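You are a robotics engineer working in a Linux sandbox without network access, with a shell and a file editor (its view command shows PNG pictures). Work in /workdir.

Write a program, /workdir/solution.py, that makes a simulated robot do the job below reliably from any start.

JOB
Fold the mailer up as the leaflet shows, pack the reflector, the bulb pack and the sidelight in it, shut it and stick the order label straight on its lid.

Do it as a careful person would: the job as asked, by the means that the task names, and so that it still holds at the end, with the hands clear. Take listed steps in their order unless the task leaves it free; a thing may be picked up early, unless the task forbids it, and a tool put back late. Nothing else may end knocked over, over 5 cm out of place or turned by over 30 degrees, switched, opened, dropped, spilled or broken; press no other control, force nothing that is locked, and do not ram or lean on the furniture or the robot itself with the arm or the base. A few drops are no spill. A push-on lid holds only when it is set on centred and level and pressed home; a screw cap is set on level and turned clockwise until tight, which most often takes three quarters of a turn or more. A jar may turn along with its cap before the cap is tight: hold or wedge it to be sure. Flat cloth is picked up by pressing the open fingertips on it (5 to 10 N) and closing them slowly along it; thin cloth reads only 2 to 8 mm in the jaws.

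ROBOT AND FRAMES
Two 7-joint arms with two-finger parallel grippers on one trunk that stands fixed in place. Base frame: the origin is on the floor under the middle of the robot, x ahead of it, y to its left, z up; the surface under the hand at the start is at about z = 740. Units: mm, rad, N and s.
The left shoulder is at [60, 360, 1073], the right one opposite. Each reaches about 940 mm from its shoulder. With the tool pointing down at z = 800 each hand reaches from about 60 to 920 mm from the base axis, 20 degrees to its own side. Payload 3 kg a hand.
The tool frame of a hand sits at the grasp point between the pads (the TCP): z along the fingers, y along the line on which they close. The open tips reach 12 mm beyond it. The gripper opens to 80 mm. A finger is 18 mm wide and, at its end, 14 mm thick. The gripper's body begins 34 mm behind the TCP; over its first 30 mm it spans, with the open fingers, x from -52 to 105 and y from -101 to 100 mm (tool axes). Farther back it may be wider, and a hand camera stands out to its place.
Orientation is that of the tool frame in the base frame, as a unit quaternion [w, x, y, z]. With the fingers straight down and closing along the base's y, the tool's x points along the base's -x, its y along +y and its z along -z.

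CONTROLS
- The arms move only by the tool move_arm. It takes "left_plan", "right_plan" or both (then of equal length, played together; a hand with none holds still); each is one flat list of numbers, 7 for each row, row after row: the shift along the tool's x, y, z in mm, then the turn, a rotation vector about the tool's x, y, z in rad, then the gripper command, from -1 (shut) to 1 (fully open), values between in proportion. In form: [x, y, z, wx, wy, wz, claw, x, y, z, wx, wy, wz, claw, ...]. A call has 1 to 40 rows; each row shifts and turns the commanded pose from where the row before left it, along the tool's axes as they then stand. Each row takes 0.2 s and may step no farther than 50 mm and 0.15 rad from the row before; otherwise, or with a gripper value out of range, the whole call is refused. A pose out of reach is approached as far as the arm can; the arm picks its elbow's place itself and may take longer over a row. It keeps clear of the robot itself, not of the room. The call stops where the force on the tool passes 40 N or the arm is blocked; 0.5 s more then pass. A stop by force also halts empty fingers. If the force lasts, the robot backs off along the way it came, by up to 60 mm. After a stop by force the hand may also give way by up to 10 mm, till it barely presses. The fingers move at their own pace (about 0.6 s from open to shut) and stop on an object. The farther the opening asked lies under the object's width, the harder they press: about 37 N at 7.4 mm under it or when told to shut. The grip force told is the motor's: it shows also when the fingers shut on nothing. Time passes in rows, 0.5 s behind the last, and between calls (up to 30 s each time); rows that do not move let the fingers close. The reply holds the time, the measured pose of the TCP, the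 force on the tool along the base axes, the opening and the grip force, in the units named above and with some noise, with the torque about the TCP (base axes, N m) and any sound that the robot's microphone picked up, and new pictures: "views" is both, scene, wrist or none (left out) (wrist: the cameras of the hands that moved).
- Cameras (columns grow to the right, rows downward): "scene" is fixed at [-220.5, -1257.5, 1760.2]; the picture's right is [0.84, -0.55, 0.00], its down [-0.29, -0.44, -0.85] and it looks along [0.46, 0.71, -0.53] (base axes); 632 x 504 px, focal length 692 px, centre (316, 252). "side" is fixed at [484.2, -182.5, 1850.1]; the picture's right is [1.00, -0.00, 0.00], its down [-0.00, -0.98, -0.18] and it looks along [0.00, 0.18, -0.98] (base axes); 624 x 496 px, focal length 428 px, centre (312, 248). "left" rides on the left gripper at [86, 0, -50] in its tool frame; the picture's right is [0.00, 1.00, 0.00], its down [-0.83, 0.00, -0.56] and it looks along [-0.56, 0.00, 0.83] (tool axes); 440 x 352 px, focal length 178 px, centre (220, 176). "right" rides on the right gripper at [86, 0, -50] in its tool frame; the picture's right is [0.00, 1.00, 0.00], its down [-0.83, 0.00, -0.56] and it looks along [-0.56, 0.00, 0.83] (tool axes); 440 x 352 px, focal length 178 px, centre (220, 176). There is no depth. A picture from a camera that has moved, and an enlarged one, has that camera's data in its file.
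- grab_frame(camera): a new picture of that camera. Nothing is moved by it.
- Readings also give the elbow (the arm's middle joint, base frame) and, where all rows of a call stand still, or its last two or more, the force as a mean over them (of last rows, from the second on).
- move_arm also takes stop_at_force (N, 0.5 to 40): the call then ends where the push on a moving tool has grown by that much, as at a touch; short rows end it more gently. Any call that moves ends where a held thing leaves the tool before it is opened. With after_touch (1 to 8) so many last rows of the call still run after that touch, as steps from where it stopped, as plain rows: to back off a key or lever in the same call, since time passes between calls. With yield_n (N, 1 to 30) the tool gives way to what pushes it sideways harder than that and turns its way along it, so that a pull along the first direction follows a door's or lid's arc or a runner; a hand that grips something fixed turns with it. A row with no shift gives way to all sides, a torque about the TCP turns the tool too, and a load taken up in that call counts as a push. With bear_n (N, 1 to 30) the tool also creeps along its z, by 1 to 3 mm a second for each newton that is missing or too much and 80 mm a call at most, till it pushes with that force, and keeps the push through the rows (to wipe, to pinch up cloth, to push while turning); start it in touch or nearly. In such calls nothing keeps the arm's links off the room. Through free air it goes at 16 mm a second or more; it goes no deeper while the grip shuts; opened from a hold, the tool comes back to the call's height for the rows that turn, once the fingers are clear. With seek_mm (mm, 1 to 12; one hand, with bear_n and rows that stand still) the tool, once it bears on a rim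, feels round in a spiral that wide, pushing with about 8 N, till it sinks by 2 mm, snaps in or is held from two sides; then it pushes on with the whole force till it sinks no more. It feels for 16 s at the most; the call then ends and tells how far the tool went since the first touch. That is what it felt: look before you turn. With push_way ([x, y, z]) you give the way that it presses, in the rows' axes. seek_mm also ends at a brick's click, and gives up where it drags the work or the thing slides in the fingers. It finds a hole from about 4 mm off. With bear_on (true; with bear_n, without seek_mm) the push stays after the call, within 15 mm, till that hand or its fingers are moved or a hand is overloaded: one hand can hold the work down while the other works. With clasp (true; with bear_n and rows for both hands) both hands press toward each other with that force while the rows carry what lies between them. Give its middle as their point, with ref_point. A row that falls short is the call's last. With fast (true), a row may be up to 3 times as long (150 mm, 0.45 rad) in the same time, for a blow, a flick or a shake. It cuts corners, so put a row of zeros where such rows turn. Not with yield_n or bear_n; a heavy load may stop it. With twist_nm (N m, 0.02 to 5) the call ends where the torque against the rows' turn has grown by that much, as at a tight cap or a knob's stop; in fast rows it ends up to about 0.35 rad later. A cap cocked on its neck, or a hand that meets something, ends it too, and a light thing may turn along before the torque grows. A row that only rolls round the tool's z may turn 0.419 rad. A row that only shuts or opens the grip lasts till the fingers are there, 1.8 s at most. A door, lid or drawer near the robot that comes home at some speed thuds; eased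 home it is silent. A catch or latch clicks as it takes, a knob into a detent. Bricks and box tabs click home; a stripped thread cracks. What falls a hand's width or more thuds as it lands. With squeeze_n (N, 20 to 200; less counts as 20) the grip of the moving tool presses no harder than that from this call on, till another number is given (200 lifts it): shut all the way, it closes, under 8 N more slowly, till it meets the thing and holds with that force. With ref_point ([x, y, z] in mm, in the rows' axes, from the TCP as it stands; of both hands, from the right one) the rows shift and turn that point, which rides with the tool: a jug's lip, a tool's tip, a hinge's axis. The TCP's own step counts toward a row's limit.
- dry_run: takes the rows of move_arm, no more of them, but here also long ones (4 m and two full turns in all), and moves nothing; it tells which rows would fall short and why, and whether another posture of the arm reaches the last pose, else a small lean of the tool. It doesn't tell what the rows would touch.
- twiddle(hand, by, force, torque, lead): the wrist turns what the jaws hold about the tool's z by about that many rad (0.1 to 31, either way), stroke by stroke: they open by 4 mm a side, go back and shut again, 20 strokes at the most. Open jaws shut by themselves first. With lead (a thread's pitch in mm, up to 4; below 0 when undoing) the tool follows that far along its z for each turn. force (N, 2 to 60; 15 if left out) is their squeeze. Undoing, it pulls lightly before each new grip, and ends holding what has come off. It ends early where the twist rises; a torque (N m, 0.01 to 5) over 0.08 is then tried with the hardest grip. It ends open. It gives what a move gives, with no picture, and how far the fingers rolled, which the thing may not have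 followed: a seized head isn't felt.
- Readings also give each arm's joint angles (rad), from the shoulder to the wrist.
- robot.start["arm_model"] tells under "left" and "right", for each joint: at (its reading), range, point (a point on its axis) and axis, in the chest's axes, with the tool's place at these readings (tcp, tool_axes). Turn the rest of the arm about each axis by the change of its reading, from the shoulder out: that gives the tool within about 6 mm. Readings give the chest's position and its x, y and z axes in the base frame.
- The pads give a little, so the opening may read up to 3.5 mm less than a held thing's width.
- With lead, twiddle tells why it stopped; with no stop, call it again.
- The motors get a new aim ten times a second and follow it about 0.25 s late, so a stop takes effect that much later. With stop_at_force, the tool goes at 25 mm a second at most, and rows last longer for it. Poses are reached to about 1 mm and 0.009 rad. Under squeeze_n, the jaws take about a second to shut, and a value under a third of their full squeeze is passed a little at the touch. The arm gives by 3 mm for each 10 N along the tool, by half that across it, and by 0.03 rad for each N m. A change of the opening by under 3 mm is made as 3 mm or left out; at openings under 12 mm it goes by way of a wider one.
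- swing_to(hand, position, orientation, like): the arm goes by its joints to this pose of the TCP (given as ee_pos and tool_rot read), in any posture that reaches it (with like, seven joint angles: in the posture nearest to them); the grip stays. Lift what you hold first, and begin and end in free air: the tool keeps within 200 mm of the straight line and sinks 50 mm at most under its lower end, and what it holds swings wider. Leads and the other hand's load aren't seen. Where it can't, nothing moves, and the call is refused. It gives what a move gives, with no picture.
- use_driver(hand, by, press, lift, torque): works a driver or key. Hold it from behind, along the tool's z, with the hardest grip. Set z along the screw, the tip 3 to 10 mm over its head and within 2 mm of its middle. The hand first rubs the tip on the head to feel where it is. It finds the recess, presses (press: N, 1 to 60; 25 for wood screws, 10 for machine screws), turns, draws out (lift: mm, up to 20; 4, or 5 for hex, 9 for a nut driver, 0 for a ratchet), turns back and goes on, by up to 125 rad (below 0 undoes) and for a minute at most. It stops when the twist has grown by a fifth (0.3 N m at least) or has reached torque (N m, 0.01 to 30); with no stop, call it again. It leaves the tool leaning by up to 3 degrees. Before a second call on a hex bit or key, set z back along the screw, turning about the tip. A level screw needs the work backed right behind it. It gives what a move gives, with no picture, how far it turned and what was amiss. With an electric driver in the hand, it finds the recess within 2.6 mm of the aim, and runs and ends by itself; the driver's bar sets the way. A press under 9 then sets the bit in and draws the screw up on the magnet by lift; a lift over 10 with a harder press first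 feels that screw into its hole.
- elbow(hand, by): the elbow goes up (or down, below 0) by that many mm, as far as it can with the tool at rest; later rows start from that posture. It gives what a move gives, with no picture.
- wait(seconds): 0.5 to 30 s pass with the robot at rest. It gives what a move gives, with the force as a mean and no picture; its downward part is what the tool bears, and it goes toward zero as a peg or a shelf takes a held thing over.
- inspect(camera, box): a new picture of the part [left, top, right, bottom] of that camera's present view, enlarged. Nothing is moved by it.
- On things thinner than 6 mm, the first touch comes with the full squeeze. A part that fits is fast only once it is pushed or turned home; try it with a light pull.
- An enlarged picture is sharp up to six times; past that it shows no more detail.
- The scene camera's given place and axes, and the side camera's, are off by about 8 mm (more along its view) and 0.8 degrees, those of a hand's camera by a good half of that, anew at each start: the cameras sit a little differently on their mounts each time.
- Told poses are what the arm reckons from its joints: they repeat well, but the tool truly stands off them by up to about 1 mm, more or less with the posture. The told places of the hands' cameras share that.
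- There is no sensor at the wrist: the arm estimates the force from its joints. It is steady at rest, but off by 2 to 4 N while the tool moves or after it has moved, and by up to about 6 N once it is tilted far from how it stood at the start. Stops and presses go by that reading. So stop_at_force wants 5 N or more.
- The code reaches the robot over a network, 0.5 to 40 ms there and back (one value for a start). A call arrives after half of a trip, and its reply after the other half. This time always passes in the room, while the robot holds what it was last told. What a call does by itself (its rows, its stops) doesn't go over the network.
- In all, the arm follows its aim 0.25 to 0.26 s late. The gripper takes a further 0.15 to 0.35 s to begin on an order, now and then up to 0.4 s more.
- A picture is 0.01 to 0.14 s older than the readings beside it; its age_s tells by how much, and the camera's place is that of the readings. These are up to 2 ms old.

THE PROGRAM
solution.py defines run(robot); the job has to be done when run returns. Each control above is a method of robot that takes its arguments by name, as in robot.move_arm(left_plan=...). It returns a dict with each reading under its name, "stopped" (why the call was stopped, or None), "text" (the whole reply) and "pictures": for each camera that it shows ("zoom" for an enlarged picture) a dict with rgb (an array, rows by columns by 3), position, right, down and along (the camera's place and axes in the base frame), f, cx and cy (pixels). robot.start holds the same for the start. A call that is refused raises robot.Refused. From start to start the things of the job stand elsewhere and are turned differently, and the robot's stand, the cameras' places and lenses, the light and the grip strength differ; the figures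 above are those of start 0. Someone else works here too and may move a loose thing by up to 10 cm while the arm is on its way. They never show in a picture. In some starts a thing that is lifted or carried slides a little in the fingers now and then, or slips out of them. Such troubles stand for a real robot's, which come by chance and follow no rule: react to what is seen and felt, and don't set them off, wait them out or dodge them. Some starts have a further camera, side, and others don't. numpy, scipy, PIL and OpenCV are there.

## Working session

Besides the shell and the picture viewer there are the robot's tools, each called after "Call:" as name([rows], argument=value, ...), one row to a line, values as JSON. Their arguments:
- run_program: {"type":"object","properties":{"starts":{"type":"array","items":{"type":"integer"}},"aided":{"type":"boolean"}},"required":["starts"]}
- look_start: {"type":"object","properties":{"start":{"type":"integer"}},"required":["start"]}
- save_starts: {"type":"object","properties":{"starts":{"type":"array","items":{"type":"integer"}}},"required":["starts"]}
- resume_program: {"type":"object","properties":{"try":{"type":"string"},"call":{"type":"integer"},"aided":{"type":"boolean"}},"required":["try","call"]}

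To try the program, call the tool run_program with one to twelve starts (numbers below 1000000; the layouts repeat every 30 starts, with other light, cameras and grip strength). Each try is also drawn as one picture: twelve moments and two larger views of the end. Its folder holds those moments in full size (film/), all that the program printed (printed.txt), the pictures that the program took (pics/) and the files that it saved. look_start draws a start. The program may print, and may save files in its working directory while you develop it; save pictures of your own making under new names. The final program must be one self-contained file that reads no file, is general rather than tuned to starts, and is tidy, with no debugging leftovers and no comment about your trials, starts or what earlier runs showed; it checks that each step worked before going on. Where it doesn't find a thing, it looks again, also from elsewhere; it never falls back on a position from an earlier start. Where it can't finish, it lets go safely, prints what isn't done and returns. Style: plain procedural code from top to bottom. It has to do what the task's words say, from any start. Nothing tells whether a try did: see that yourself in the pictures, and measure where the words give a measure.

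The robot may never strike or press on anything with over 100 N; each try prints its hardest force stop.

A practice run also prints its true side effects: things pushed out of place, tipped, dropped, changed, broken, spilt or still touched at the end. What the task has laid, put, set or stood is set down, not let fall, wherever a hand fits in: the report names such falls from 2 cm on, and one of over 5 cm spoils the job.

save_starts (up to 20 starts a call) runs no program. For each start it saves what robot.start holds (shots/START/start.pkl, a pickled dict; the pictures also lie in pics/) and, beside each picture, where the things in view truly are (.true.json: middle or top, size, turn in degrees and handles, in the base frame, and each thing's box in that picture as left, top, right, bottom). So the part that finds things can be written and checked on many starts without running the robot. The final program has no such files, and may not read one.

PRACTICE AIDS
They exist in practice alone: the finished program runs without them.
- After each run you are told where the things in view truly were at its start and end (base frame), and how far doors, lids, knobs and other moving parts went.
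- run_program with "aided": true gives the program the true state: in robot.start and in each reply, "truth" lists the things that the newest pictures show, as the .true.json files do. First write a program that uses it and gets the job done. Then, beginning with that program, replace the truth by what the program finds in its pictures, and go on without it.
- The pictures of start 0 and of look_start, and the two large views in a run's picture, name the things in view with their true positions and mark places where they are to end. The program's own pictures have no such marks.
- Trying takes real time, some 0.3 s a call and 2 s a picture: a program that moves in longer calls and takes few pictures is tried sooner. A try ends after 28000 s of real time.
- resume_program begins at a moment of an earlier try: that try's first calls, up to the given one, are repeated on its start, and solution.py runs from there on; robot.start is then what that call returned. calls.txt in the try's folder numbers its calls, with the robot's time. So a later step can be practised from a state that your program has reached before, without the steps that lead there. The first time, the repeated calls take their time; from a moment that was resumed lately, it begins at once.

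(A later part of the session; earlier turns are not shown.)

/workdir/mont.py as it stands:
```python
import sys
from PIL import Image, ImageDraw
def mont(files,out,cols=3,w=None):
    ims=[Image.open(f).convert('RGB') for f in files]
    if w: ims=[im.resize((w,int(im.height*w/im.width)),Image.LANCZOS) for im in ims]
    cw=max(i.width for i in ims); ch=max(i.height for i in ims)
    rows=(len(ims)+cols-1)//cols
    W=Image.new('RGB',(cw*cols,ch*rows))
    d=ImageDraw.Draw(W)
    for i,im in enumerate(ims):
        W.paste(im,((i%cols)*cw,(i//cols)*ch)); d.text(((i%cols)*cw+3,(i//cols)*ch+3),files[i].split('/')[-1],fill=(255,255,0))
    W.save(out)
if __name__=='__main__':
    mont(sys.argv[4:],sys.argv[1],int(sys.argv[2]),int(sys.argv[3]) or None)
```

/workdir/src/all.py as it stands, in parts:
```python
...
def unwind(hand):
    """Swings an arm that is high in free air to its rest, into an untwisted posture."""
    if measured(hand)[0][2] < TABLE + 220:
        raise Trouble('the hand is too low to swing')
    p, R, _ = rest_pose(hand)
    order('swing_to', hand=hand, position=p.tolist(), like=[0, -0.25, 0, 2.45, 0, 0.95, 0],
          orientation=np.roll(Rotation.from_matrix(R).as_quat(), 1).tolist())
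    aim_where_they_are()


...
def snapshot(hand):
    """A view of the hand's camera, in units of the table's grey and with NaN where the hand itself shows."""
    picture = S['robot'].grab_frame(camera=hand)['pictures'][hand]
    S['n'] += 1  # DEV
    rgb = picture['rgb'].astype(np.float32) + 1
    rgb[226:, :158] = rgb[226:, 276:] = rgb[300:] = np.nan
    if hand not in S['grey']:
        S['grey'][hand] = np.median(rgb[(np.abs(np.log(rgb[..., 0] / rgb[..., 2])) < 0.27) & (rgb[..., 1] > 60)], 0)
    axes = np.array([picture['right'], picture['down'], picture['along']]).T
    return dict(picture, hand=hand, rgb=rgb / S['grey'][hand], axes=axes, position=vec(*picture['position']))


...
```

Call:
run_program(starts=[54,55,56,50,58,33,34,38,39,40])

```text
start 54: the program ran to its end; ended at 894 s after 396 calls; force stops 2, the hardest at 40 N; side effects: none; picture: runs/094_start54/film.png
truly, at the start (base frame, mm): mailer middle [459.0, -301.0, 742.0], turned 123.0 degrees; reflector middle [485.0, 289.0, 748.0], turned -30.0 degrees; mailer inside top [456.0, -303.0, 743.0], turned 123.0 degrees; bulb pack middle [621.0, 130.0, 748.0], turned 164.0 degrees; sidelight middle [623.0, -51.0, 748.0], turned -154.0 degrees; order label middle [478.0, -568.0, 816.0], turned -91.0 degrees; mailer left outer wall middle [525.0, -401.0, 742.0], turned to 0.0 degrees (shut 90.0, open 0.0); mailer left front ear middle [586.0, -346.0, 741.0], turned to -0.0 degrees (shut 90.0, open 0.0); mailer left wall top middle [544.0, -431.0, 742.0], turned to -0.0 degrees (shut 90.0, open 0.0); mailer left back ear middle [450.0, -436.0, 742.0], turned to 0.0 degrees (shut 90.0, open 0.0); mailer front wall middle [528.0, -256.0, 742.0], turned to 0.0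 degrees (shut 90.0, open 0.0); mailer left inner wall middle [563.0, -459.0, 742.0], turned to -0.0 degrees (shut 90.0, open 0.0); mailer back wall middle [389.0, -347.0, 742.0], turned to -0.0 degrees (shut 90.0, open 0.0); label feeder middle [532.0, -569.0, 777.0], turned -91.0 degrees; mailer left lid wing middle [377.0, -475.0, 742.0], turned to 0.0 degrees (shut 90.0, open 0.0); mailer lid middle [321.0, -392.0, 742.0], turned to -0.0 degrees (shut 90.0, open 0.0)
truly, at the end (base frame, mm): mailer middle [493.0, 3.0, 741.0], turned -90.0 degrees; reflector middle [496.0, 49.0, 751.0], turned -1.0 degrees; mailer inside top [497.0, 3.0, 743.0], turned -90.0 degrees; bulb pack middle [498.0, -36.0, 751.0], turned -180.0 degrees; sidelight middle [498.0, 9.0, 751.0], turned 179.0 degrees; order label middle [493.0, -18.0, 804.0], turned -90.0 degrees; mailer left wall top middle [492.0, 88.0, 804.0], turned to 94.8 degrees (shut 90.0, open 0.0); mailer right wall top middle [493.0, -83.0, 804.0], turned to 91.6 degrees (shut 90.0, open 0.0); label feeder middle [532.0, -569.0, 777.0], turned -91.0 degrees; mailer left outer wall middle [492.0, 91.0, 773.0], turned to 89.6 degrees (shut 90.0, open 0.0); mailer right outer wall middle [493.0, -86.0, 773.0], turned to 89.6 degrees (shut 90.0, open 0.0); mailer right lid wing middle [495.0, -75.0, 779.0], turned to 89.0 degrees (shut 90.0, open 0.0); mailer left front ear middle [463.0, 88.0, 772.0], turned to 89.4 degrees (shut 90.0, open 0.0); mailer left lid wing middle [494.0, 79.0, 779.0], turned to 92.1 degrees (shut 90.0, open 0.0); mailer right front ear middle [464.0, -83.0, 772.0], turned to 89.4 degrees (shut 90.0, open 0.0); mailer left inner wall middle [492.0, 84.0, 773.0], turned to 84.5 degrees (shut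 90.0, open 0.0)
truly, parts that move: mailer left outer wall turns from 90 (shut) to 0 (open) degrees: 0 at the start, -0.4 to 90.5 on the way, 89.6 at the end; mailer left front ear turns from 90 (shut) to 0 (open) degrees: -0 at the start, -21.9 to 155.9 on the way, 89.4 at the end; mailer left wall top turns from 90 (shut) to 0 (open) degrees: -0 at the start, -0.4 to 97.9 on the way, 94.8 at the end; mailer left back ear turns from 90 (shut) to 0 (open) degrees: 0 at the start, -9.3 to 138.4 on the way, 89.5 at the end; mailer front wall turns from 90 (shut) to 0 (open) degrees: 0 at the start, -0.1 to 144.3 on the way, 89.3 at the end; mailer left inner wall turns from 90 (shut) to 0 (open) degrees: -0 at the start, -0 to 110.1 on the way, 84.5 at the end; mailer back wall turns from 90 (shut) to 0 (open) degrees: -0 at the start, -0 to 140.7 on the way, 91.1 at the end; mailer left lid wing turns from 90 (shut) to 0 (open) degrees: 0 at the start, -0.1 to 156.2 on the way, 92.1 at the end
Done: finding the things
Done: making room
Done: the front wall
Done: the back wall
Done: the right ears
Done: the left ears
Done: the left side wall
Done: the right side wall
Done: packing the reflector
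Done: packing the bulb pack
Done: packing the sidelight
Done: the left wing
Done: the right wing
Done: shutting the lid
Done: the label

start 55: the program ran to its end; ended at 804 s after 436 calls; force stops 0; side effects: none; picture: runs/094_start55/film.png
truly, at the start (base frame, mm): mailer middle [521.0, -92.0, 741.0], turned -90.0 degrees; reflector middle [542.0, 337.0, 748.0], turned 28.0 degrees; mailer inside top [525.0, -92.0, 743.0], turned -90.0 degrees; bulb pack middle [676.0, 141.0, 748.0], turned 12.0 degrees; sidelight middle [781.0, 110.0, 748.0], turned 143.0 degrees; order label middle [545.0, -471.0, 816.0], turned -82.0 degrees; mailer left inner wall middle [521.0, 97.0, 741.0], turned to -0.0 degrees (shut 90.0, open 0.0); mailer left wall top middle [521.0, 63.0, 741.0], turned to -0.0 degrees (shut 90.0, open 0.0); mailer left outer wall middle [521.0, 28.0, 741.0], turned to -0.0 degrees (shut 90.0, open 0.0); mailer left front ear middle [440.0, 16.0, 741.0], turned to -0.0 degrees (shut 90.0, open 0.0); mailer right inner wall middle [521.0, -281.0, 741.0], turned to -0.0 degrees (shut 90.0, open 0.0); mailer left back ear middle [603.0, 16.0, 741.0], turned to 0.0 degrees (shut 90.0, open 0.0); mailer right wall top middle [521.0, -247.0, 741.0], turned to -0.0 degrees (shut 90.0, open 0.0); mailer right outer wall middle [521.0, -212.0, 741.0], turned to -0.0 degrees (shut 90.0, open 0.0); mailer right back ear middle [602.0, -200.0, 741.0], turned to 0.0 degrees (shut 90.0, open 0.0); label feeder middle [599.0, -463.0, 777.0], turned -82.0 degrees
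truly, at the end (base frame, mm): mailer middle [561.0, 3.0, 741.0], turned -92.0 degrees; reflector middle [568.0, 48.0, 751.0], turned -3.0 degrees; mailer inside top [565.0, 2.0, 743.0], turned -92.0 degrees; bulb pack middle [559.0, 275.0, 748.0], turned 0.0 degrees; sidelight middle [760.0, 360.0, 748.0], turned 179.0 degrees; order label middle [545.0, -471.0, 816.0], turned -82.0 degrees; label feeder middle [599.0, -463.0, 777.0], turned -82.0 degrees; mailer right lid wing middle [607.0, -99.0, 854.0], turned to -1.3 degrees (shut 90.0, open 0.0); mailer left lid wing middle [614.0, 101.0, 854.0], turned to 0.1 degrees (shut 90.0, open 0.0); mailer right wall top middle [558.0, -83.0, 805.0], turned to 89.4 degrees (shut 90.0, open 0.0); mailer left wall top middle [564.0, 88.0, 804.0], turned to 91.8 degrees (shut 90.0, open 0.0); mailer left front ear middle [535.0, 89.0, 772.0], turned to 89.4 degrees (shut 90.0, open 0.0); mailer right outer wall middle [558.0, -86.0, 773.0], turned to 89.6 degrees (shut 90.0, open 0.0); mailer left outer wall middle [564.0, 91.0, 773.0], turned to 89.6 degrees (shut 90.0, open 0.0); mailer tuck flap middle [596.0, 1.0, 930.0], turned to 20.3 degrees (shut 90.0, open 0.0); mailer right inner wall middle [558.0, -79.0, 774.0], turned to 90.0 degrees (shut 90.0, open 0.0)
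truly, parts that move: mailer left inner wall turns from 90 (shut) to 0 (open) degrees: -0 at the start, -0 to 119.7 on the way, 87.5 at the end; mailer left wall top turns from 90 (shut) to 0 (open) degrees: -0 at the start, -0.3 to 98.1 on the way, 91.8 at the end; mailer left outer wall turns from 90 (shut) to 0 (open) degrees: -0 at the start, -0.7 to 90.4 on the way, 89.6 at the end; mailer left front ear turns from 90 (shut) to 0 (open) degrees: -0 at the start, -22.9 to 153.8 on the way, 89.4 at the end; mailer right inner wall turns from 90 (shut) to 0 (open) degrees: -0 at the start, -0 to 118.3 on the way, 90 at the end; mailer left back ear turns from 90 (shut) to 0 (open) degrees: 0 at the start, -5.1 to 138.9 on the way, 89.4 at the end; mailer right wall top turns from 90 (shut) to 0 (open) degrees: -0 at the start, -0 to 98.3 on the way, 89.4 at the end; mailer right outer wall turns from 90 (shut) to 0 (open) degrees: -0 at the start, -0 to 90.4 on the way, 89.6 at the end
Done: finding the things
Done: making room
Done: the front wall
Done: the back wall
Done: the right ears
Done: the left ears
Done: the left side wall
Done: the right side wall
Done: packing the reflector
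Not done: packing the bulb pack, packing the sidelight, the left wing, the right wing, shutting the lid, the label

start 56: the program ran to its end; ended at 996 s after 451 calls; force stops 2, the hardest at 40 N; side effects: none; picture: runs/094_start56/film.png
truly, at the start (base frame, mm): mailer middle [542.0, -120.0, 741.0], turned -171.0 degrees; reflector middle [629.0, 183.0, 748.0], turned 77.0 degrees; mailer inside top [543.0, -124.0, 743.0], turned -171.0 degrees; bulb pack middle [443.0, 88.0, 748.0], turned 80.0 degrees; sidelight middle [345.0, 32.0, 748.0], turned -171.0 degrees; order label middle [497.0, -510.0, 816.0], turned -90.0 degrees; mailer lid middle [567.0, -283.0, 741.0], turned to -0.0 degrees (shut 90.0, open 0.0); mailer tuck flap middle [579.0, -359.0, 741.0], turned to -0.0 degrees (shut 90.0, open 0.0); mailer left lid wing middle [666.0, -267.0, 741.0], turned to 0.0 degrees (shut 90.0, open 0.0); mailer back wall middle [555.0, -202.0, 741.0], turned to -0.0 degrees (shut 90.0, open 0.0); mailer right lid wing middle [468.0, -298.0, 741.0], turned to 0.0 degrees (shut 90.0, open 0.0); mailer left back ear middle [661.0, -184.0, 741.0], turned to 0.0 degrees (shut 90.0, open 0.0); mailer left front ear middle [636.0, -23.0, 741.0], turned to -0.0 degrees (shut 90.0, open 0.0); label feeder middle [551.0, -510.0, 777.0], turned -90.0 degrees; mailer right back ear middle [448.0, -217.0, 741.0], turned to 0.0 degrees (shut 90.0, open 0.0); mailer front wall middle [529.0, -38.0, 741.0], turned to 0.0 degrees (shut 90.0, open 0.0)
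truly, at the end (base frame, mm): mailer middle [502.0, 1.0, 741.0], turned -90.0 degrees; reflector middle [507.0, 47.0, 751.0], turned 180.0 degrees; mailer inside top [506.0, 1.0, 743.0], turned -90.0 degrees; bulb pack middle [510.0, -36.0, 751.0], turned -180.0 degrees; sidelight middle [509.0, 7.0, 751.0], turned 179.0 degrees; order label middle [504.0, -20.0, 804.0], turned -90.0 degrees; label feeder middle [551.0, -510.0, 777.0], turned -90.0 degrees; mailer left wall top middle [502.0, 86.0, 804.0], turned to 94.7 degrees (shut 90.0, open 0.0); mailer right wall top middle [503.0, -84.0, 804.0], turned to 94.2 degrees (shut 90.0, open 0.0); mailer left outer wall middle [502.0, 89.0, 773.0], turned to 89.6 degrees (shut 90.0, open 0.0); mailer right outer wall middle [503.0, -88.0, 773.0], turned to 89.6 degrees (shut 90.0, open 0.0); mailer left front ear middle [473.0, 86.0, 772.0], turned to 89.4 degrees (shut 90.0, open 0.0); mailer right front ear middle [473.0, -84.0, 772.0], turned to 89.4 degrees (shut 90.0, open 0.0); mailer right lid wing middle [504.0, -77.0, 779.0], turned to 89.0 degrees (shut 90.0, open 0.0); mailer left inner wall middle [502.0, 82.0, 773.0], turned to 84.6 degrees (shut 90.0, open 0.0); mailer left lid wing middle [504.0, 76.0, 779.0], turned to 93.8 degrees (shut 90.0, open 0.0)
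truly, parts that move: mailer lid turns from 90 (shut) to 0 (open) degrees: -0 at the start, -0 to 91.5 on the way, 91.5 at the end; mailer tuck flap turns from 90 (shut) to 0 (open) degrees: -0 at the start, -0.1 to 114.7 on the way, 88.1 at the end; mailer left lid wing turns from 90 (shut) to 0 (open) degrees: 0 at the start, -0.4 to 162.5 on the way, 93.8 at the end; mailer back wall turns from 90 (shut) to 0 (open) degrees: -0 at the start, -0 to 138.2 on the way, 91 at the end; mailer right lid wing turns from 90 (shut) to 0 (open) degrees: 0 at the start, -1.2 to 151.8 on the way, 89 at the end; mailer left back ear turns from 90 (shut) to 0 (open) degrees: 0 at the start, -5.2 to 140.8 on the way, 89.5 at the end; mailer left front ear turns from 90 (shut) to 0 (open) degrees: -0 at the start, -22.2 to 156.1 on the way, 89.4 at the end; mailer right back ear turns from 90 (shut) to 0 (open) degrees: 0 at the start, -5.2 to 139.3 on the way, 89.5 at the end
Done: finding the things
Done: making room
Trouble in move_both: the arm met something
Trouble in move_both: the arm met something
Done: the front wall
Done: the back wall
Done: the right ears
Done: the left ears
Done: the left side wall
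Done: the right side wall
Done: packing the reflector
Done: packing the bulb pack
Done: packing the sidelight
Done: the left wing
Done: the right wing
Done: shutting the lid
Done: the label

start 50: the program ran to its end; ended at 1014 s after 454 calls; force stops 5, the hardest at 40 N; side effects: none; picture: runs/094_start50/film.png
truly, at the start (base frame, mm): mailer middle [461.0, -3.0, 741.0], turned 81.0 degrees; reflector middle [327.0, 218.0, 748.0], turned 123.0 degrees; mailer inside top [457.0, -3.0, 743.0], turned 81.0 degrees; bulb pack middle [455.0, 373.0, 748.0], turned 137.0 degrees; sidelight middle [598.0, 274.0, 748.0], turned 34.0 degrees; order label middle [447.0, -304.0, 816.0], turned -85.0 degrees; mailer left back ear middle [364.0, -97.0, 741.0], turned to 0.0 degrees (shut 90.0, open 0.0); mailer back wall middle [379.0, 9.0, 741.0], turned to -0.0 degrees (shut 90.0, open 0.0); mailer left outer wall middle [443.0, -122.0, 741.0], turned to -0.0 degrees (shut 90.0, open 0.0); mailer left wall top middle [438.0, -156.0, 741.0], turned to -0.0 degrees (shut 90.0, open 0.0); mailer left lid wing middle [283.0, -78.0, 741.0], turned to 0.0 degrees (shut 90.0, open 0.0); mailer right inner wall middle [489.0, 183.0, 741.0], turned to -0.0 degrees (shut 90.0, open 0.0); mailer lid middle [298.0, 21.0, 741.0], turned to -0.0 degrees (shut 90.0, open 0.0); mailer left front ear middle [525.0, -122.0, 741.0], turned to -0.0 degrees (shut 90.0, open 0.0); mailer left inner wall middle [433.0, -190.0, 741.0], turned to -0.0 degrees (shut 90.0, open 0.0); mailer front wall middle [543.0, -16.0, 741.0], turned to 0.0 degrees (shut 90.0, open 0.0)
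truly, at the end (base frame, mm): mailer middle [506.0, 148.0, 741.0], turned -89.0 degrees; reflector middle [510.0, 195.0, 751.0], turned 180.0 degrees; mailer inside top [510.0, 148.0, 743.0], turned -89.0 degrees; bulb pack middle [515.0, 112.0, 751.0], turned -179.0 degrees; sidelight middle [513.0, 156.0, 751.0], turned 0.0 degrees; order label middle [507.0, 128.0, 804.0], turned -90.0 degrees; label feeder middle [501.0, -300.0, 777.0], turned -86.0 degrees; mailer right wall top middle [506.0, 63.0, 804.0], turned to 94.6 degrees (shut 90.0, open 0.0); mailer left wall top middle [505.0, 234.0, 804.0], turned to 94.8 degrees (shut 90.0, open 0.0); mailer right outer wall middle [506.0, 60.0, 773.0], turned to 89.6 degrees (shut 90.0, open 0.0); mailer left outer wall middle [505.0, 237.0, 773.0], turned to 89.6 degrees (shut 90.0, open 0.0); mailer right front ear middle [477.0, 63.0, 772.0], turned to 89.4 degrees (shut 90.0, open 0.0); mailer right lid wing middle [508.0, 71.0, 779.0], turned to 89.0 degrees (shut 90.0, open 0.0); mailer left front ear middle [475.0, 233.0, 772.0], turned to 89.4 degrees (shut 90.0, open 0.0); mailer right inner wall middle [506.0, 67.0, 773.0], turned to 84.7 degrees (shut 90.0, open 0.0); mailer left lid wing middle [506.0, 225.0, 779.0], turned to 92.2 degrees (shut 90.0, open 0.0)
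truly, parts that move: mailer left back ear turns from 90 (shut) to 0 (open) degrees: 0 at the start, -9.9 to 139.5 on the way, 89.5 at the end; mailer back wall turns from 90 (shut) to 0 (open) degrees: -0 at the start, -0 to 140.9 on the way, 91.1 at the end; mailer left outer wall turns from 90 (shut) to 0 (open) degrees: -0 at the start, -0.6 to 90.5 on the way, 89.6 at the end; mailer left wall top turns from 90 (shut) to 0 (open) degrees: -0 at the start, -0.3 to 98.6 on the way, 94.8 at the end; mailer left lid wing turns from 90 (shut) to 0 (open) degrees: 0 at the start, -0.4 to 158.3 on the way, 92.2 at the end; mailer right inner wall turns from 90 (shut) to 0 (open) degrees: -0 at the start, -0 to 117.6 on the way, 84.7 at the end; mailer lid turns from 90 (shut) to 0 (open) degrees: -0 at the start, -0.4 to 91.5 on the way, 91.5 at the end; mailer left front ear turns from 90 (shut) to 0 (open) degrees: -0 at the start, -22.4 to 153.7 on the way, 89.4 at the end
Done: finding the things
Done: making room
Trouble in front_wall: the arm met something
Done: the front wall
Done: the back wall
Done: the right ears
Done: the left ears
Done: the left side wall
Done: the right side wall
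Done: packing the reflector
Done: packing the bulb pack
Done: packing the sidelight
Done: the left wing
Done: the right wing
Done: shutting the lid
Done: the label

start 58: the program ran to its end; ended at 912 s after 405 calls; force stops 2, the hardest at 40 N; side effects: none; picture: runs/094_start58/film.png
truly, at the start (base frame, mm): mailer middle [466.0, -78.0, 741.0], turned -142.0 degrees; reflector middle [323.0, 195.0, 748.0], turned 12.0 degrees; mailer inside top [468.0, -81.0, 743.0], turned -142.0 degrees; bulb pack middle [572.0, 197.0, 748.0], turned 138.0 degrees; sidelight middle [450.0, 155.0, 748.0], turned 46.0 degrees; order label middle [441.0, -506.0, 816.0], turned -62.0 degrees; mailer tuck flap middle [616.0, -268.0, 741.0], turned to -0.0 degrees (shut 90.0, open 0.0); label feeder middle [489.0, -480.0, 777.0], turned -62.0 degrees; mailer right lid wing middle [489.0, -269.0, 741.0], turned to 0.0 degrees (shut 90.0, open 0.0); mailer lid middle [568.0, -207.0, 741.0], turned to -0.0 degrees (shut 90.0, open 0.0); mailer left lid wing middle [646.0, -145.0, 741.0], turned to 0.0 degrees (shut 90.0, open 0.0); mailer back wall middle [517.0, -143.0, 741.0], turned to -0.0 degrees (shut 90.0, open 0.0); mailer right back ear middle [432.0, -209.0, 741.0], turned to 0.0 degrees (shut 90.0, open 0.0); leaflet middle [814.0, -133.0, 873.0], turned -81.0 degrees; mailer left inner wall middle [614.0, 39.0, 741.0], turned to -0.0 degrees (shut 90.0, open 0.0); mailer left front ear middle [500.0, 53.0, 741.0], turned to -0.0 degrees (shut 90.0, open 0.0)
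truly, at the end (base frame, mm): mailer middle [497.0, 7.0, 741.0], turned -90.0 degrees; reflector middle [502.0, 53.0, 751.0], turned -1.0 degrees; mailer inside top [501.0, 7.0, 743.0], turned -90.0 degrees; bulb pack middle [505.0, -30.0, 751.0], turned 180.0 degrees; sidelight middle [505.0, 14.0, 751.0], turned -2.0 degrees; order label middle [499.0, -14.0, 804.0], turned -90.0 degrees; label feeder middle [489.0, -480.0, 777.0], turned -62.0 degrees; mailer right wall top middle [497.0, -78.0, 804.0], turned to 91.6 degrees (shut 90.0, open 0.0); mailer left wall top middle [497.0, 92.0, 804.0], turned to 94.8 degrees (shut 90.0, open 0.0); mailer right outer wall middle [497.0, -82.0, 773.0], turned to 89.6 degrees (shut 90.0, open 0.0); mailer left outer wall middle [497.0, 95.0, 773.0], turned to 89.6 degrees (shut 90.0, open 0.0); mailer right lid wing middle [498.0, -70.0, 779.0], turned to 89.0 degrees (shut 90.0, open 0.0); mailer left front ear middle [468.0, 92.0, 772.0], turned to 89.4 degrees (shut 90.0, open 0.0); mailer right front ear middle [468.0, -78.0, 772.0], turned to 89.4 degrees (shut 90.0, open 0.0); mailer right inner wall middle [497.0, -74.0, 774.0], turned to 87.7 degrees (shut 90.0, open 0.0); mailer left inner wall middle [497.0, 88.0, 773.0], turned to 84.5 degrees (shut 90.0, open 0.0)
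truly, parts that move: mailer tuck flap turns from 90 (shut) to 0 (open) degrees: -0 at the start, -0.1 to 119.4 on the way, 88.1 at the end; mailer right lid wing turns from 90 (shut) to 0 (open) degrees: 0 at the start, -0.2 to 153 on the way, 89 at the end; mailer lid turns from 90 (shut) to 0 (open) degrees: -0 at the start, -1.5 to 91.5 on the way, 91.5 at the end; mailer left lid wing turns from 90 (shut) to 0 (open) degrees: 0 at the start, -0.2 to 158 on the way, 93.5 at the end; mailer back wall turns from 90 (shut) to 0 (open) degrees: -0 at the start, -0 to 140.8 on the way, 91.1 at the end; mailer right back ear turns from 90 (shut) to 0 (open) degrees: 0 at the start, -9.5 to 139.2 on the way, 89.5 at the end; mailer left inner wall turns from 90 (shut) to 0 (open) degrees: -0 at the start, -0 to 111 on the way, 84.5 at the end; mailer left front ear turns from 90 (shut) to 0 (open) degrees: -0 at the start, -21.3 to 152.7 on the way, 89.4 at the end
Done: finding the things
Done: making room
Done: the front wall
Done: the back wall
Done: the right ears
Done: the left ears
Done: the left side wall
Done: the right side wall
Done: packing the reflector
Done: packing the bulb pack
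Done: packing the sidelight
Done: the left wing
Done: the right wing
Done: shutting the lid
Done: the label

start 33: the program ran to its end; ended at 849 s after 377 calls; force stops 1, the hardest at 40 N; side effects: none; picture: runs/094_start33/film.png
truly, at the start (base frame, mm): mailer middle [531.0, -278.0, 741.0], turned -17.0 degrees; reflector middle [530.0, 100.0, 748.0], turned -9.0 degrees; mailer inside top [532.0, -274.0, 743.0], turned -17.0 degrees; bulb pack middle [480.0, 286.0, 748.0], turned -55.0 degrees; sidelight middle [605.0, 215.0, 748.0], turned -40.0 degrees; order label middle [497.0, -510.0, 816.0], turned -90.0 degrees; mailer front wall middle [506.0, -357.0, 741.0], turned to 0.0 degrees (shut 90.0, open 0.0); mailer left front ear middle [404.0, -324.0, 741.0], turned to -0.0 degrees (shut 90.0, open 0.0); mailer left outer wall middle [416.0, -242.0, 741.0], turned to -0.0 degrees (shut 90.0, open 0.0); mailer right front ear middle [609.0, -388.0, 741.0], turned to -0.0 degrees (shut 90.0, open 0.0); mailer back wall middle [556.0, -199.0, 741.0], turned to -0.0 degrees (shut 90.0, open 0.0); mailer left wall top middle [383.0, -232.0, 741.0], turned to -0.0 degrees (shut 90.0, open 0.0); label feeder middle [551.0, -510.0, 777.0], turned -90.0 degrees; mailer right outer wall middle [646.0, -314.0, 741.0], turned to -0.0 degrees (shut 90.0, open 0.0); mailer left back ear middle [453.0, -168.0, 741.0], turned to 0.0 degrees (shut 90.0, open 0.0); mailer left inner wall middle [351.0, -222.0, 741.0], turned to -0.0 degrees (shut 90.0, open 0.0)
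truly, at the end (base frame, mm): mailer middle [498.0, 3.0, 741.0], turned -89.0 degrees; bulb pack middle [508.0, -35.0, 751.0], turned 2.0 degrees; sidelight middle [505.0, 10.0, 751.0], turned 0.0 degrees; order label middle [499.0, -17.0, 804.0], turned -89.0 degrees; label feeder middle [551.0, -510.0, 777.0], turned -90.0 degrees; mailer left wall top middle [496.0, 88.0, 804.0], turned to 94.8 degrees (shut 90.0, open 0.0); mailer right wall top middle [500.0, -82.0, 805.0], turned to 89.1 degrees (shut 90.0, open 0.0); mailer left outer wall middle [496.0, 91.0, 773.0], turned to 89.6 degrees (shut 90.0, open 0.0); mailer right outer wall middle [500.0, -86.0, 773.0], turned to 89.6 degrees (shut 90.0, open 0.0); mailer right front ear middle [470.0, -83.0, 772.0], turned to 89.4 degrees (shut 90.0, open 0.0); mailer left front ear middle [467.0, 87.0, 772.0], turned to 89.4 degrees (shut 90.0, open 0.0); mailer right lid wing middle [501.0, -74.0, 779.0], turned to 89.0 degrees (shut 90.0, open 0.0); mailer left lid wing middle [498.0, 79.0, 779.0], turned to 93.3 degrees (shut 90.0, open 0.0); mailer left inner wall middle [496.0, 84.0, 773.0], turned to 84.5 degrees (shut 90.0, open 0.0); mailer left back ear middle [524.0, 89.0, 771.0], turned to 89.5 degrees (shut 90.0, open 0.0); mailer right inner wall middle [500.0, -78.0, 774.0], turned to 90.3 degrees (shut 90.0, open 0.0)
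truly, parts that move: mailer front wall turns from 90 (shut) to 0 (open) degrees: 0 at the start, -0.1 to 142.9 on the way, 89.3 at the end; mailer left front ear turns from 90 (shut) to 0 (open) degrees: -0 at the start, -17.9 to 155 on the way, 89.4 at the end; mailer left outer wall turns from 90 (shut) to 0 (open) degrees: -0 at the start, -1.8 to 90.5 on the way, 89.6 at the end; mailer right front ear turns from 90 (shut) to 0 (open) degrees: -0 at the start, -17.9 to 155.1 on the way, 89.4 at the end; mailer back wall turns from 90 (shut) to 0 (open) degrees: -0 at the start, -0 to 135.3 on the way, 91.1 at the end; mailer left wall top turns from 90 (shut) to 0 (open) degrees: -0 at the start, -0.4 to 97.3 on the way, 94.8 at the end; mailer right outer wall turns from 90 (shut) to 0 (open) degrees: -0 at the start, -0 to 90.4 on the way, 89.6 at the end; mailer left back ear turns from 90 (shut) to 0 (open) degrees: 0 at the start, -1.2 to 140.2 on the way, 89.5 at the end
Done: finding the things
Done: making room
Trouble in move_both: the arm met something
Done: the front wall
Done: the back wall
Done: the right ears
Done: the left ears
Done: the left side wall
Done: the right side wall
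Done: packing the reflector
Done: packing the bulb pack
Done: packing the sidelight
Done: the left wing
Done: the right wing
Done: shutting the lid
Done: the label

start 34: the program ran to its end; ended at 855 s after 373 calls; force stops 0; side effects: none; picture: runs/094_start34/film.png
truly, at the start (base frame, mm): mailer middle [472.0, 40.0, 741.0], turned -111.0 degrees; reflector middle [532.0, 387.0, 748.0], turned 16.0 degrees; mailer inside top [475.0, 39.0, 743.0], turned -111.0 degrees; bulb pack middle [744.0, 193.0, 748.0], turned 160.0 degrees; sidelight middle [409.0, 261.0, 748.0], turned 97.0 degrees; order label middle [445.0, -419.0, 816.0], turned -70.0 degrees; mailer right lid wing middle [588.0, -113.0, 741.0], turned to 0.0 degrees (shut 90.0, open 0.0); mailer right back ear middle [508.0, -90.0, 741.0], turned to 0.0 degrees (shut 90.0, open 0.0); mailer left inner wall middle [541.0, 216.0, 741.0], turned to -0.0 degrees (shut 90.0, open 0.0); mailer lid middle [625.0, -20.0, 741.0], turned to -0.0 degrees (shut 90.0, open 0.0); mailer tuck flap middle [697.0, -48.0, 741.0], turned to -0.0 degrees (shut 90.0, open 0.0); mailer left wall top middle [528.0, 184.0, 741.0], turned to -0.0 degrees (shut 90.0, open 0.0); mailer back wall middle [549.0, 10.0, 741.0], turned to -0.0 degrees (shut 90.0, open 0.0); mailer left front ear middle [435.0, 170.0, 741.0], turned to -0.0 degrees (shut 90.0, open 0.0); mailer left outer wall middle [516.0, 152.0, 741.0], turned to -0.0 degrees (shut 90.0, open 0.0); mailer right outer wall middle [428.0, -71.0, 741.0], turned to -0.0 degrees (shut 90.0, open 0.0)
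truly, at the end (base frame, mm): mailer middle [502.0, 64.0, 741.0], turned -90.0 degrees; reflector middle [506.0, 109.0, 751.0], turned 0.0 degrees; mailer inside top [506.0, 64.0, 743.0], turned -90.0 degrees; bulb pack middle [510.0, 26.0, 751.0], turned -180.0 degrees; sidelight middle [509.0, 71.0, 751.0], turned 179.0 degrees; order label middle [502.0, 43.0, 804.0], turned -90.0 degrees; label feeder middle [496.0, -400.0, 777.0], turned -70.0 degrees; mailer right wall top middle [502.0, -22.0, 805.0], turned to 90.4 degrees (shut 90.0, open 0.0); mailer left wall top middle [502.0, 149.0, 804.0], turned to 94.8 degrees (shut 90.0, open 0.0); mailer right outer wall middle [502.0, -25.0, 773.0], turned to 89.6 degrees (shut 90.0, open 0.0); mailer left outer wall middle [502.0, 152.0, 773.0], turned to 89.6 degrees (shut 90.0, open 0.0); mailer right front ear middle [473.0, -22.0, 772.0], turned to 89.4 degrees (shut 90.0, open 0.0); mailer right lid wing middle [504.0, -14.0, 779.0], turned to 89.7 degrees (shut 90.0, open 0.0); mailer left front ear middle [473.0, 149.0, 772.0], turned to 89.4 degrees (shut 90.0, open 0.0); mailer right inner wall middle [502.0, -18.0, 774.0], turned to 89.0 degrees (shut 90.0, open 0.0); mailer left lid wing middle [503.0, 139.0, 779.0], turned to 93.2 degrees (shut 90.0, open 0.0)
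truly, parts that move: mailer right lid wing turns from 90 (shut) to 0 (open) degrees: 0 at the start, -1.1 to 153.5 on the way, 89.7 at the end; mailer right back ear turns from 90 (shut) to 0 (open) degrees: 0 at the start, -5.4 to 138.4 on the way, 89.5 at the end; mailer left inner wall turns from 90 (shut) to 0 (open) degrees: -0 at the start, -0 to 118.8 on the way, 84.5 at the end; mailer lid turns from 90 (shut) to 0 (open) degrees: -0 at the start, -0 to 91.5 on the way, 91.5 at the end; mailer tuck flap turns from 90 (shut) to 0 (open) degrees: -0 at the start, -0 to 113.7 on the way, 88.1 at the end; mailer left wall top turns from 90 (shut) to 0 (open) degrees: -0 at the start, -0.3 to 98 on the way, 94.8 at the end; mailer back wall turns from 90 (shut) to 0 (open) degrees: -0 at the start, -0 to 138.3 on the way, 91.1 at the end; mailer left front ear turns from 90 (shut) to 0 (open) degrees: -0 at the start, -21.2 to 154.8 on the way, 89.4 at the end
Done: finding the things
Done: making room
Done: the front wall
Done: the back wall
Done: the right ears
Done: the left ears
Done: the left side wall
Done: the right side wall
Done: packing the reflector
Done: packing the bulb pack
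Done: packing the sidelight
Done: the left wing
Done: the right wing
Done: shutting the lid
Done: the label

start 38: the program ran to its end; ended at 857 s after 386 calls; force stops 3, the hardest at 40 N; side effects: none; picture: runs/094_start38/film.png
truly, at the start (base frame, mm): mailer middle [462.0, -143.0, 741.0], turned -53.0 degrees; reflector middle [416.0, 139.0, 748.0], turned -143.0 degrees; mailer inside top [465.0, -140.0, 743.0], turned -53.0 degrees; bulb pack middle [541.0, 307.0, 748.0], turned 119.0 degrees; sidelight middle [646.0, 122.0, 748.0], turned -149.0 degrees; order label middle [429.0, -435.0, 816.0], turned -97.0 degrees; mailer left lid wing middle [533.0, 36.0, 741.0], turned to 0.0 degrees (shut 90.0, open 0.0); mailer right front ear middle [462.0, -278.0, 741.0], turned to -0.0 degrees (shut 90.0, open 0.0); label feeder middle [483.0, -442.0, 777.0], turned -97.0 degrees; mailer right outer wall middle [534.0, -239.0, 741.0], turned to -0.0 degrees (shut 90.0, open 0.0); mailer right wall top middle [555.0, -267.0, 741.0], turned to -0.0 degrees (shut 90.0, open 0.0); mailer right inner wall middle [576.0, -294.0, 741.0], turned to -0.0 degrees (shut 90.0, open 0.0); mailer front wall middle [396.0, -193.0, 741.0], turned to 0.0 degrees (shut 90.0, open 0.0); mailer tuck flap middle [655.0, 3.0, 741.0], turned to -0.0 degrees (shut 90.0, open 0.0); mailer left back ear middle [462.0, -8.0, 741.0], turned to 0.0 degrees (shut 90.0, open 0.0); mailer right back ear middle [592.0, -180.0, 741.0], turned to 0.0 degrees (shut 90.0, open 0.0)
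truly, at the end (base frame, mm): mailer middle [497.0, 14.0, 741.0], turned -91.0 degrees; reflector middle [503.0, 59.0, 751.0], turned 178.0 degrees; mailer inside top [501.0, 14.0, 743.0], turned -91.0 degrees; bulb pack middle [504.0, -24.0, 751.0], turned 179.0 degrees; sidelight middle [503.0, 20.0, 751.0], turned 177.0 degrees; order label middle [499.0, -7.0, 804.0], turned -91.0 degrees; label feeder middle [483.0, -441.0, 777.0], turned -97.0 degrees; mailer left wall top middle [499.0, 99.0, 804.0], turned to 94.3 degrees (shut 90.0, open 0.0); mailer right wall top middle [496.0, -71.0, 805.0], turned to 88.8 degrees (shut 90.0, open 0.0); mailer left outer wall middle [499.0, 102.0, 773.0], turned to 89.6 degrees (shut 90.0, open 0.0); mailer right outer wall middle [496.0, -75.0, 773.0], turned to 89.6 degrees (shut 90.0, open 0.0); mailer left front ear middle [470.0, 99.0, 772.0], turned to 89.4 degrees (shut 90.0, open 0.0); mailer right lid wing middle [498.0, -64.0, 779.0], turned to 89.0 degrees (shut 90.0, open 0.0); mailer left lid wing middle [500.0, 90.0, 779.0], turned to 92.9 degrees (shut 90.0, open 0.0); mailer left inner wall middle [499.0, 95.0, 773.0], turned to 85.1 degrees (shut 90.0, open 0.0); mailer right inner wall middle [496.0, -68.0, 774.0], turned to 90.5 degrees (shut 90.0, open 0.0)
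truly, parts that move: mailer left lid wing turns from 90 (shut) to 0 (open) degrees: 0 at the start, -0.5 to 156.2 on the way, 92.9 at the end; mailer right front ear turns from 90 (shut) to 0 (open) degrees: -0 at the start, -21.8 to 154.6 on the way, 89.4 at the end; mailer right outer wall turns from 90 (shut) to 0 (open) degrees: -0 at the start, -0 to 90.4 on the way, 89.6 at the end; mailer right wall top turns from 90 (shut) to 0 (open) degrees: -0 at the start, -0 to 98.2 on the way, 88.8 at the end; mailer right inner wall turns from 90 (shut) to 0 (open) degrees: -0 at the start, -0 to 116.3 on the way, 90.5 at the end; mailer front wall turns from 90 (shut) to 0 (open) degrees: 0 at the start, -0.3 to 144.3 on the way, 89.5 at the end; mailer tuck flap turns from 90 (shut) to 0 (open) degrees: -0 at the start, -0.1 to 117.2 on the way, 88.1 at the end; mailer left back ear turns from 90 (shut) to 0 (open) degrees: 0 at the start, -11.1 to 139.8 on the way, 89.5 at the end
Done: finding the things
Done: making room
Trouble in move_both: the arm met something
Done: the front wall
Done: the back wall
Done: the right ears
Done: the left ears
Done: the left side wall
Done: the right side wall
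Done: packing the reflector
Done: packing the bulb pack
Done: packing the sidelight
Done: the left wing
Done: the right wing
Done: shutting the lid
Done: the label

start 39: the program ran to its end; ended at 863 s after 476 calls; force stops 2, the hardest at 40 N; side effects: none; picture: runs/094_start39/film.png
truly, at the start (base frame, mm): mailer middle [402.0, -63.0, 741.0], turned -112.0 degrees; reflector middle [281.0, 283.0, 748.0], turned -68.0 degrees; mailer inside top [406.0, -64.0, 743.0], turned -112.0 degrees; bulb pack middle [515.0, 328.0, 748.0], turned -128.0 degrees; sidelight middle [400.0, 285.0, 748.0], turned 153.0 degrees; order label middle [424.0, -430.0, 816.0], turned -84.0 degrees; mailer left inner wall middle [474.0, 112.0, 741.0], turned to -0.0 degrees (shut 90.0, open 0.0); mailer left wall top middle [461.0, 80.0, 741.0], turned to -0.0 degrees (shut 90.0, open 0.0); mailer right lid wing middle [516.0, -218.0, 741.0], turned to 0.0 degrees (shut 90.0, open 0.0); mailer right back ear middle [436.0, -193.0, 741.0], turned to 0.0 degrees (shut 90.0, open 0.0); mailer left outer wall middle [448.0, 48.0, 741.0], turned to -0.0 degrees (shut 90.0, open 0.0); mailer lid middle [554.0, -126.0, 741.0], turned to -0.0 degrees (shut 90.0, open 0.0); mailer back wall middle [479.0, -95.0, 741.0], turned to -0.0 degrees (shut 90.0, open 0.0); mailer left front ear middle [367.0, 68.0, 741.0], turned to -0.0 degrees (shut 90.0, open 0.0); mailer tuck flap middle [626.0, -155.0, 741.0], turned to -0.0 degrees (shut 90.0, open 0.0); mailer left back ear middle [518.0, 5.0, 741.0], turned to 0.0 degrees (shut 90.0, open 0.0)
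truly, at the end (base frame, mm): mailer middle [491.0, 21.0, 741.0], turned -91.0 degrees; reflector middle [501.0, 435.0, 748.0], turned -180.0 degrees; mailer inside top [495.0, 21.0, 743.0], turned -91.0 degrees; bulb pack middle [517.0, 383.0, 748.0], turned -180.0 degrees; sidelight middle [395.0, 390.0, 748.0], turned 180.0 degrees; order label middle [424.0, -430.0, 816.0], turned -84.0 degrees; label feeder middle [478.0, -425.0, 777.0], turned -84.0 degrees; mailer right lid wing middle [537.0, -79.0, 854.0], turned to -1.4 degrees (shut 90.0, open 0.0); mailer left lid wing middle [540.0, 121.0, 854.0], turned to 0.1 degrees (shut 90.0, open 0.0); mailer left wall top middle [492.0, 107.0, 805.0], turned to 88.8 degrees (shut 90.0, open 0.0); mailer right wall top middle [490.0, -64.0, 805.0], turned to 88.3 degrees (shut 90.0, open 0.0); mailer tuck flap middle [522.0, 21.0, 929.0], turned to 21.8 degrees (shut 90.0, open 0.0); mailer left outer wall middle [492.0, 110.0, 773.0], turned to 89.6 degrees (shut 90.0, open 0.0); mailer right outer wall middle [489.0, -67.0, 773.0], turned to 89.6 degrees (shut 90.0, open 0.0); mailer left front ear middle [463.0, 107.0, 772.0], turned to 89.4 degrees (shut 90.0, open 0.0); mailer left inner wall middle [492.0, 103.0, 774.0], turned to 90.5 degrees (shut 90.0, open 0.0)
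truly, parts that move: mailer left inner wall turns from 90 (shut) to 0 (open) degrees: -0 at the start, -0 to 117.2 on the way, 90.5 at the end; mailer left wall top turns from 90 (shut) to 0 (open) degrees: -0 at the start, -0.4 to 97.6 on the way, 88.8 at the end; mailer right lid wing turns from 90 (shut) to 0 (open) degrees: 0 at the start, -1.5 to 0.1 on the way, -1.4 at the end; mailer right back ear turns from 90 (shut) to 0 (open) degrees: 0 at the start, -9.3 to 141.5 on the way, 89.4 at the end; mailer left outer wall turns from 90 (shut) to 0 (open) degrees: -0 at the start, -1.8 to 90.5 on the way, 89.6 at the end; mailer lid turns from 90 (shut) to 0 (open) degrees: -0 at the start, -0 to 12.6 on the way, 4.1 at the end; mailer back wall turns from 90 (shut) to 0 (open) degrees: -0 at the start, -0 to 140.7 on the way, 90.3 at the end; mailer left front ear turns from 90 (shut) to 0 (open) degrees: -0 at the start, -19.1 to 155.3 on the way, 89.4 at the end
Done: finding the things
Done: making room
Done: the front wall
Done: the back wall
Done: the right ears
Done: the left ears
Done: the left side wall
Done: the right side wall
Not done: packing the reflector, packing the bulb pack, packing the sidelight, the left wing, the right wing, shutting the lid, the label

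start 40: the program ran to its end; ended at 892 s after 389 calls; force stops 1, the hardest at 40 N; side effects: none; picture: runs/094_start40/film.png
truly, at the start (base frame, mm): mailer middle [499.0, -79.0, 741.0], turned 115.0 degrees; reflector middle [481.0, 268.0, 748.0], turned 170.0 degrees; mailer inside top [496.0, -81.0, 743.0], turned 115.0 degrees; bulb pack middle [581.0, 216.0, 748.0], turned 112.0 degrees; sidelight middle [326.0, 194.0, 748.0], turned 75.0 degrees; order label middle [470.0, -412.0, 816.0], turned -118.0 degrees; mailer left outer wall middle [550.0, -188.0, 741.0], turned to -0.0 degrees (shut 90.0, open 0.0); mailer left wall top middle [565.0, -219.0, 741.0], turned to -0.0 degrees (shut 90.0, open 0.0); mailer left front ear middle [619.0, -142.0, 741.0], turned to -0.0 degrees (shut 90.0, open 0.0); mailer left inner wall middle [579.0, -250.0, 741.0], turned to -0.0 degrees (shut 90.0, open 0.0); mailer left back ear middle [471.0, -211.0, 741.0], turned to 0.0 degrees (shut 90.0, open 0.0); mailer front wall middle [574.0, -44.0, 741.0], turned to 0.0 degrees (shut 90.0, open 0.0); mailer back wall middle [424.0, -114.0, 741.0], turned to -0.0 degrees (shut 90.0, open 0.0); mailer left lid wing middle [393.0, -239.0, 741.0], turned to 0.0 degrees (shut 90.0, open 0.0); leaflet middle [866.0, -63.0, 873.0], turned -87.0 degrees; mailer lid middle [350.0, -149.0, 741.0], turned to -0.0 degrees (shut 90.0, open 0.0)
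truly, at the end (base frame, mm): mailer middle [499.0, 43.0, 741.0], turned -89.0 degrees; reflector middle [502.0, 88.0, 751.0], turned 180.0 degrees; mailer inside top [503.0, 43.0, 743.0], turned -89.0 degrees; bulb pack middle [506.0, 7.0, 751.0], turned -179.0 degrees; sidelight middle [503.0, 51.0, 751.0], turned 180.0 degrees; order label middle [500.0, 22.0, 804.0], turned -88.0 degrees; label feeder middle [518.0, -437.0, 777.0], turned -118.0 degrees; mailer right wall top middle [501.0, -42.0, 804.0], turned to 94.5 degrees (shut 90.0, open 0.0); mailer left wall top middle [497.0, 128.0, 804.0], turned to 94.7 degrees (shut 90.0, open 0.0); mailer right outer wall middle [501.0, -46.0, 773.0], turned to 89.6 degrees (shut 90.0, open 0.0); mailer left outer wall middle [497.0, 131.0, 773.0], turned to 89.6 degrees (shut 90.0, open 0.0); mailer right front ear middle [472.0, -43.0, 772.0], turned to 89.4 degrees (shut 90.0, open 0.0); mailer right lid wing middle [503.0, -35.0, 779.0], turned to 89.3 degrees (shut 90.0, open 0.0); mailer right inner wall middle [501.0, -39.0, 773.0], turned to 84.9 degrees (shut 90.0, open 0.0); mailer left front ear middle [468.0, 127.0, 772.0], turned to 89.4 degrees (shut 90.0, open 0.0); mailer right back ear middle [529.0, -42.0, 771.0], turned to 89.5 degrees (shut 90.0, open 0.0)
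truly, parts that move: mailer left outer wall turns from 90 (shut) to 0 (open) degrees: -0 at the start, -4.9 to 90.5 on the way, 89.6 at the end; mailer left wall top turns from 90 (shut) to 0 (open) degrees: -0 at the start, -0.6 to 94.8 on the way, 94.7 at the end; mailer left front ear turns from 90 (shut) to 0 (open) degrees: -0 at the start, -20.8 to 155.3 on the way, 89.4 at the end; mailer left inner wall turns from 90 (shut) to 0 (open) degrees: -0 at the start, -0 to 120 on the way, 84.6 at the end; mailer left back ear turns from 90 (shut) to 0 (open) degrees: 0 at the start, -0.7 to 132.1 on the way, 89.5 at the end; mailer front wall turns from 90 (shut) to 0 (open) degrees: 0 at the start, 0 to 143.9 on the way, 89.5 at the end; mailer back wall turns from 90 (shut) to 0 (open) degrees: -0 at the start, -0 to 99.6 on the way, 90.9 at the end; mailer left lid wing turns from 90 (shut) to 0 (open) degrees: 0 at the start, 0 to 163.1 on the way, 94.9 at the end
Done: finding the things
Done: making room
Done: the front wall
Done: the back wall
Done: the right ears
Done: the left ears
Done: the left side wall
Done: the right side wall
Done: packing the reflector
Done: packing the bulb pack
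Done: packing the sidelight
Done: the left wing
Done: the right wing
Done: shutting the lid
Done: the label
```

```bash
cd /workdir && for s in 55 39; do echo == $s; awk '{print $4}' runs/094_start$s/calls.txt | tail -n +225 | sed 's/move_arm/m/; s/grab_frame/G/; s/wait/w/; s/swing_to/S/' | tr -d '\n'; echo; ls runs/094_start$s/pics/*_left.png | wc -l; done; python3 mont.py tmp/m.png 5 380 $(ls runs/094_start55/pics/*_left.png | tail -n 34 | head -n 8) $(ls runs/094_start55/pics/*_left.png | tail -n 3 | head -n 2) $(ls runs/094_start39/pics/*_left.png | tail -n 31 | head -n 5)
```

```text
== 55
mmmmGGmSmwGmmmmGmmGmGmmmmmGmmwGmmmmGmmGmGmmmmmmwGmGmmwGmGmmwGmGmmwGmGmmwGmGmmwGmGmmwGmGmSmmmmmmGGmmwGmGmmwGmGmmwGmGmmwGmGmmwGmGmmwGmGmmwGmGmmwGmGmmmmmmmGGmmwGmGmmwGmGmmwGmGmmwGmGmmwGmGmmwGmGmmwGmGmmwGmGmmmmmmmGGm
76
== 39
GGmSmmmmmmmmmmmwmmmmmmmmmmmmmGGmSmwGmmmmmmwGmmmmmmwGmmmmmmwGmmmmmmwGmmmmmmwGmmmmmmwGmmmmmmwGmmmmmmmmmmmGGmmwGmmmmmmwGmmmmmmwGmmmmmmwGmmmmmmwGmmmmmmwGmmmmmmwGmmmmmmwGmmmmmmmmmmmGGmmwGmmmmmmwGmmmmmmwGmmmmmmwGmmmmmmwGmmmmmmwGmmmmmmwGmmmmmmwGmmmmmmmmmmmGGm
48
```

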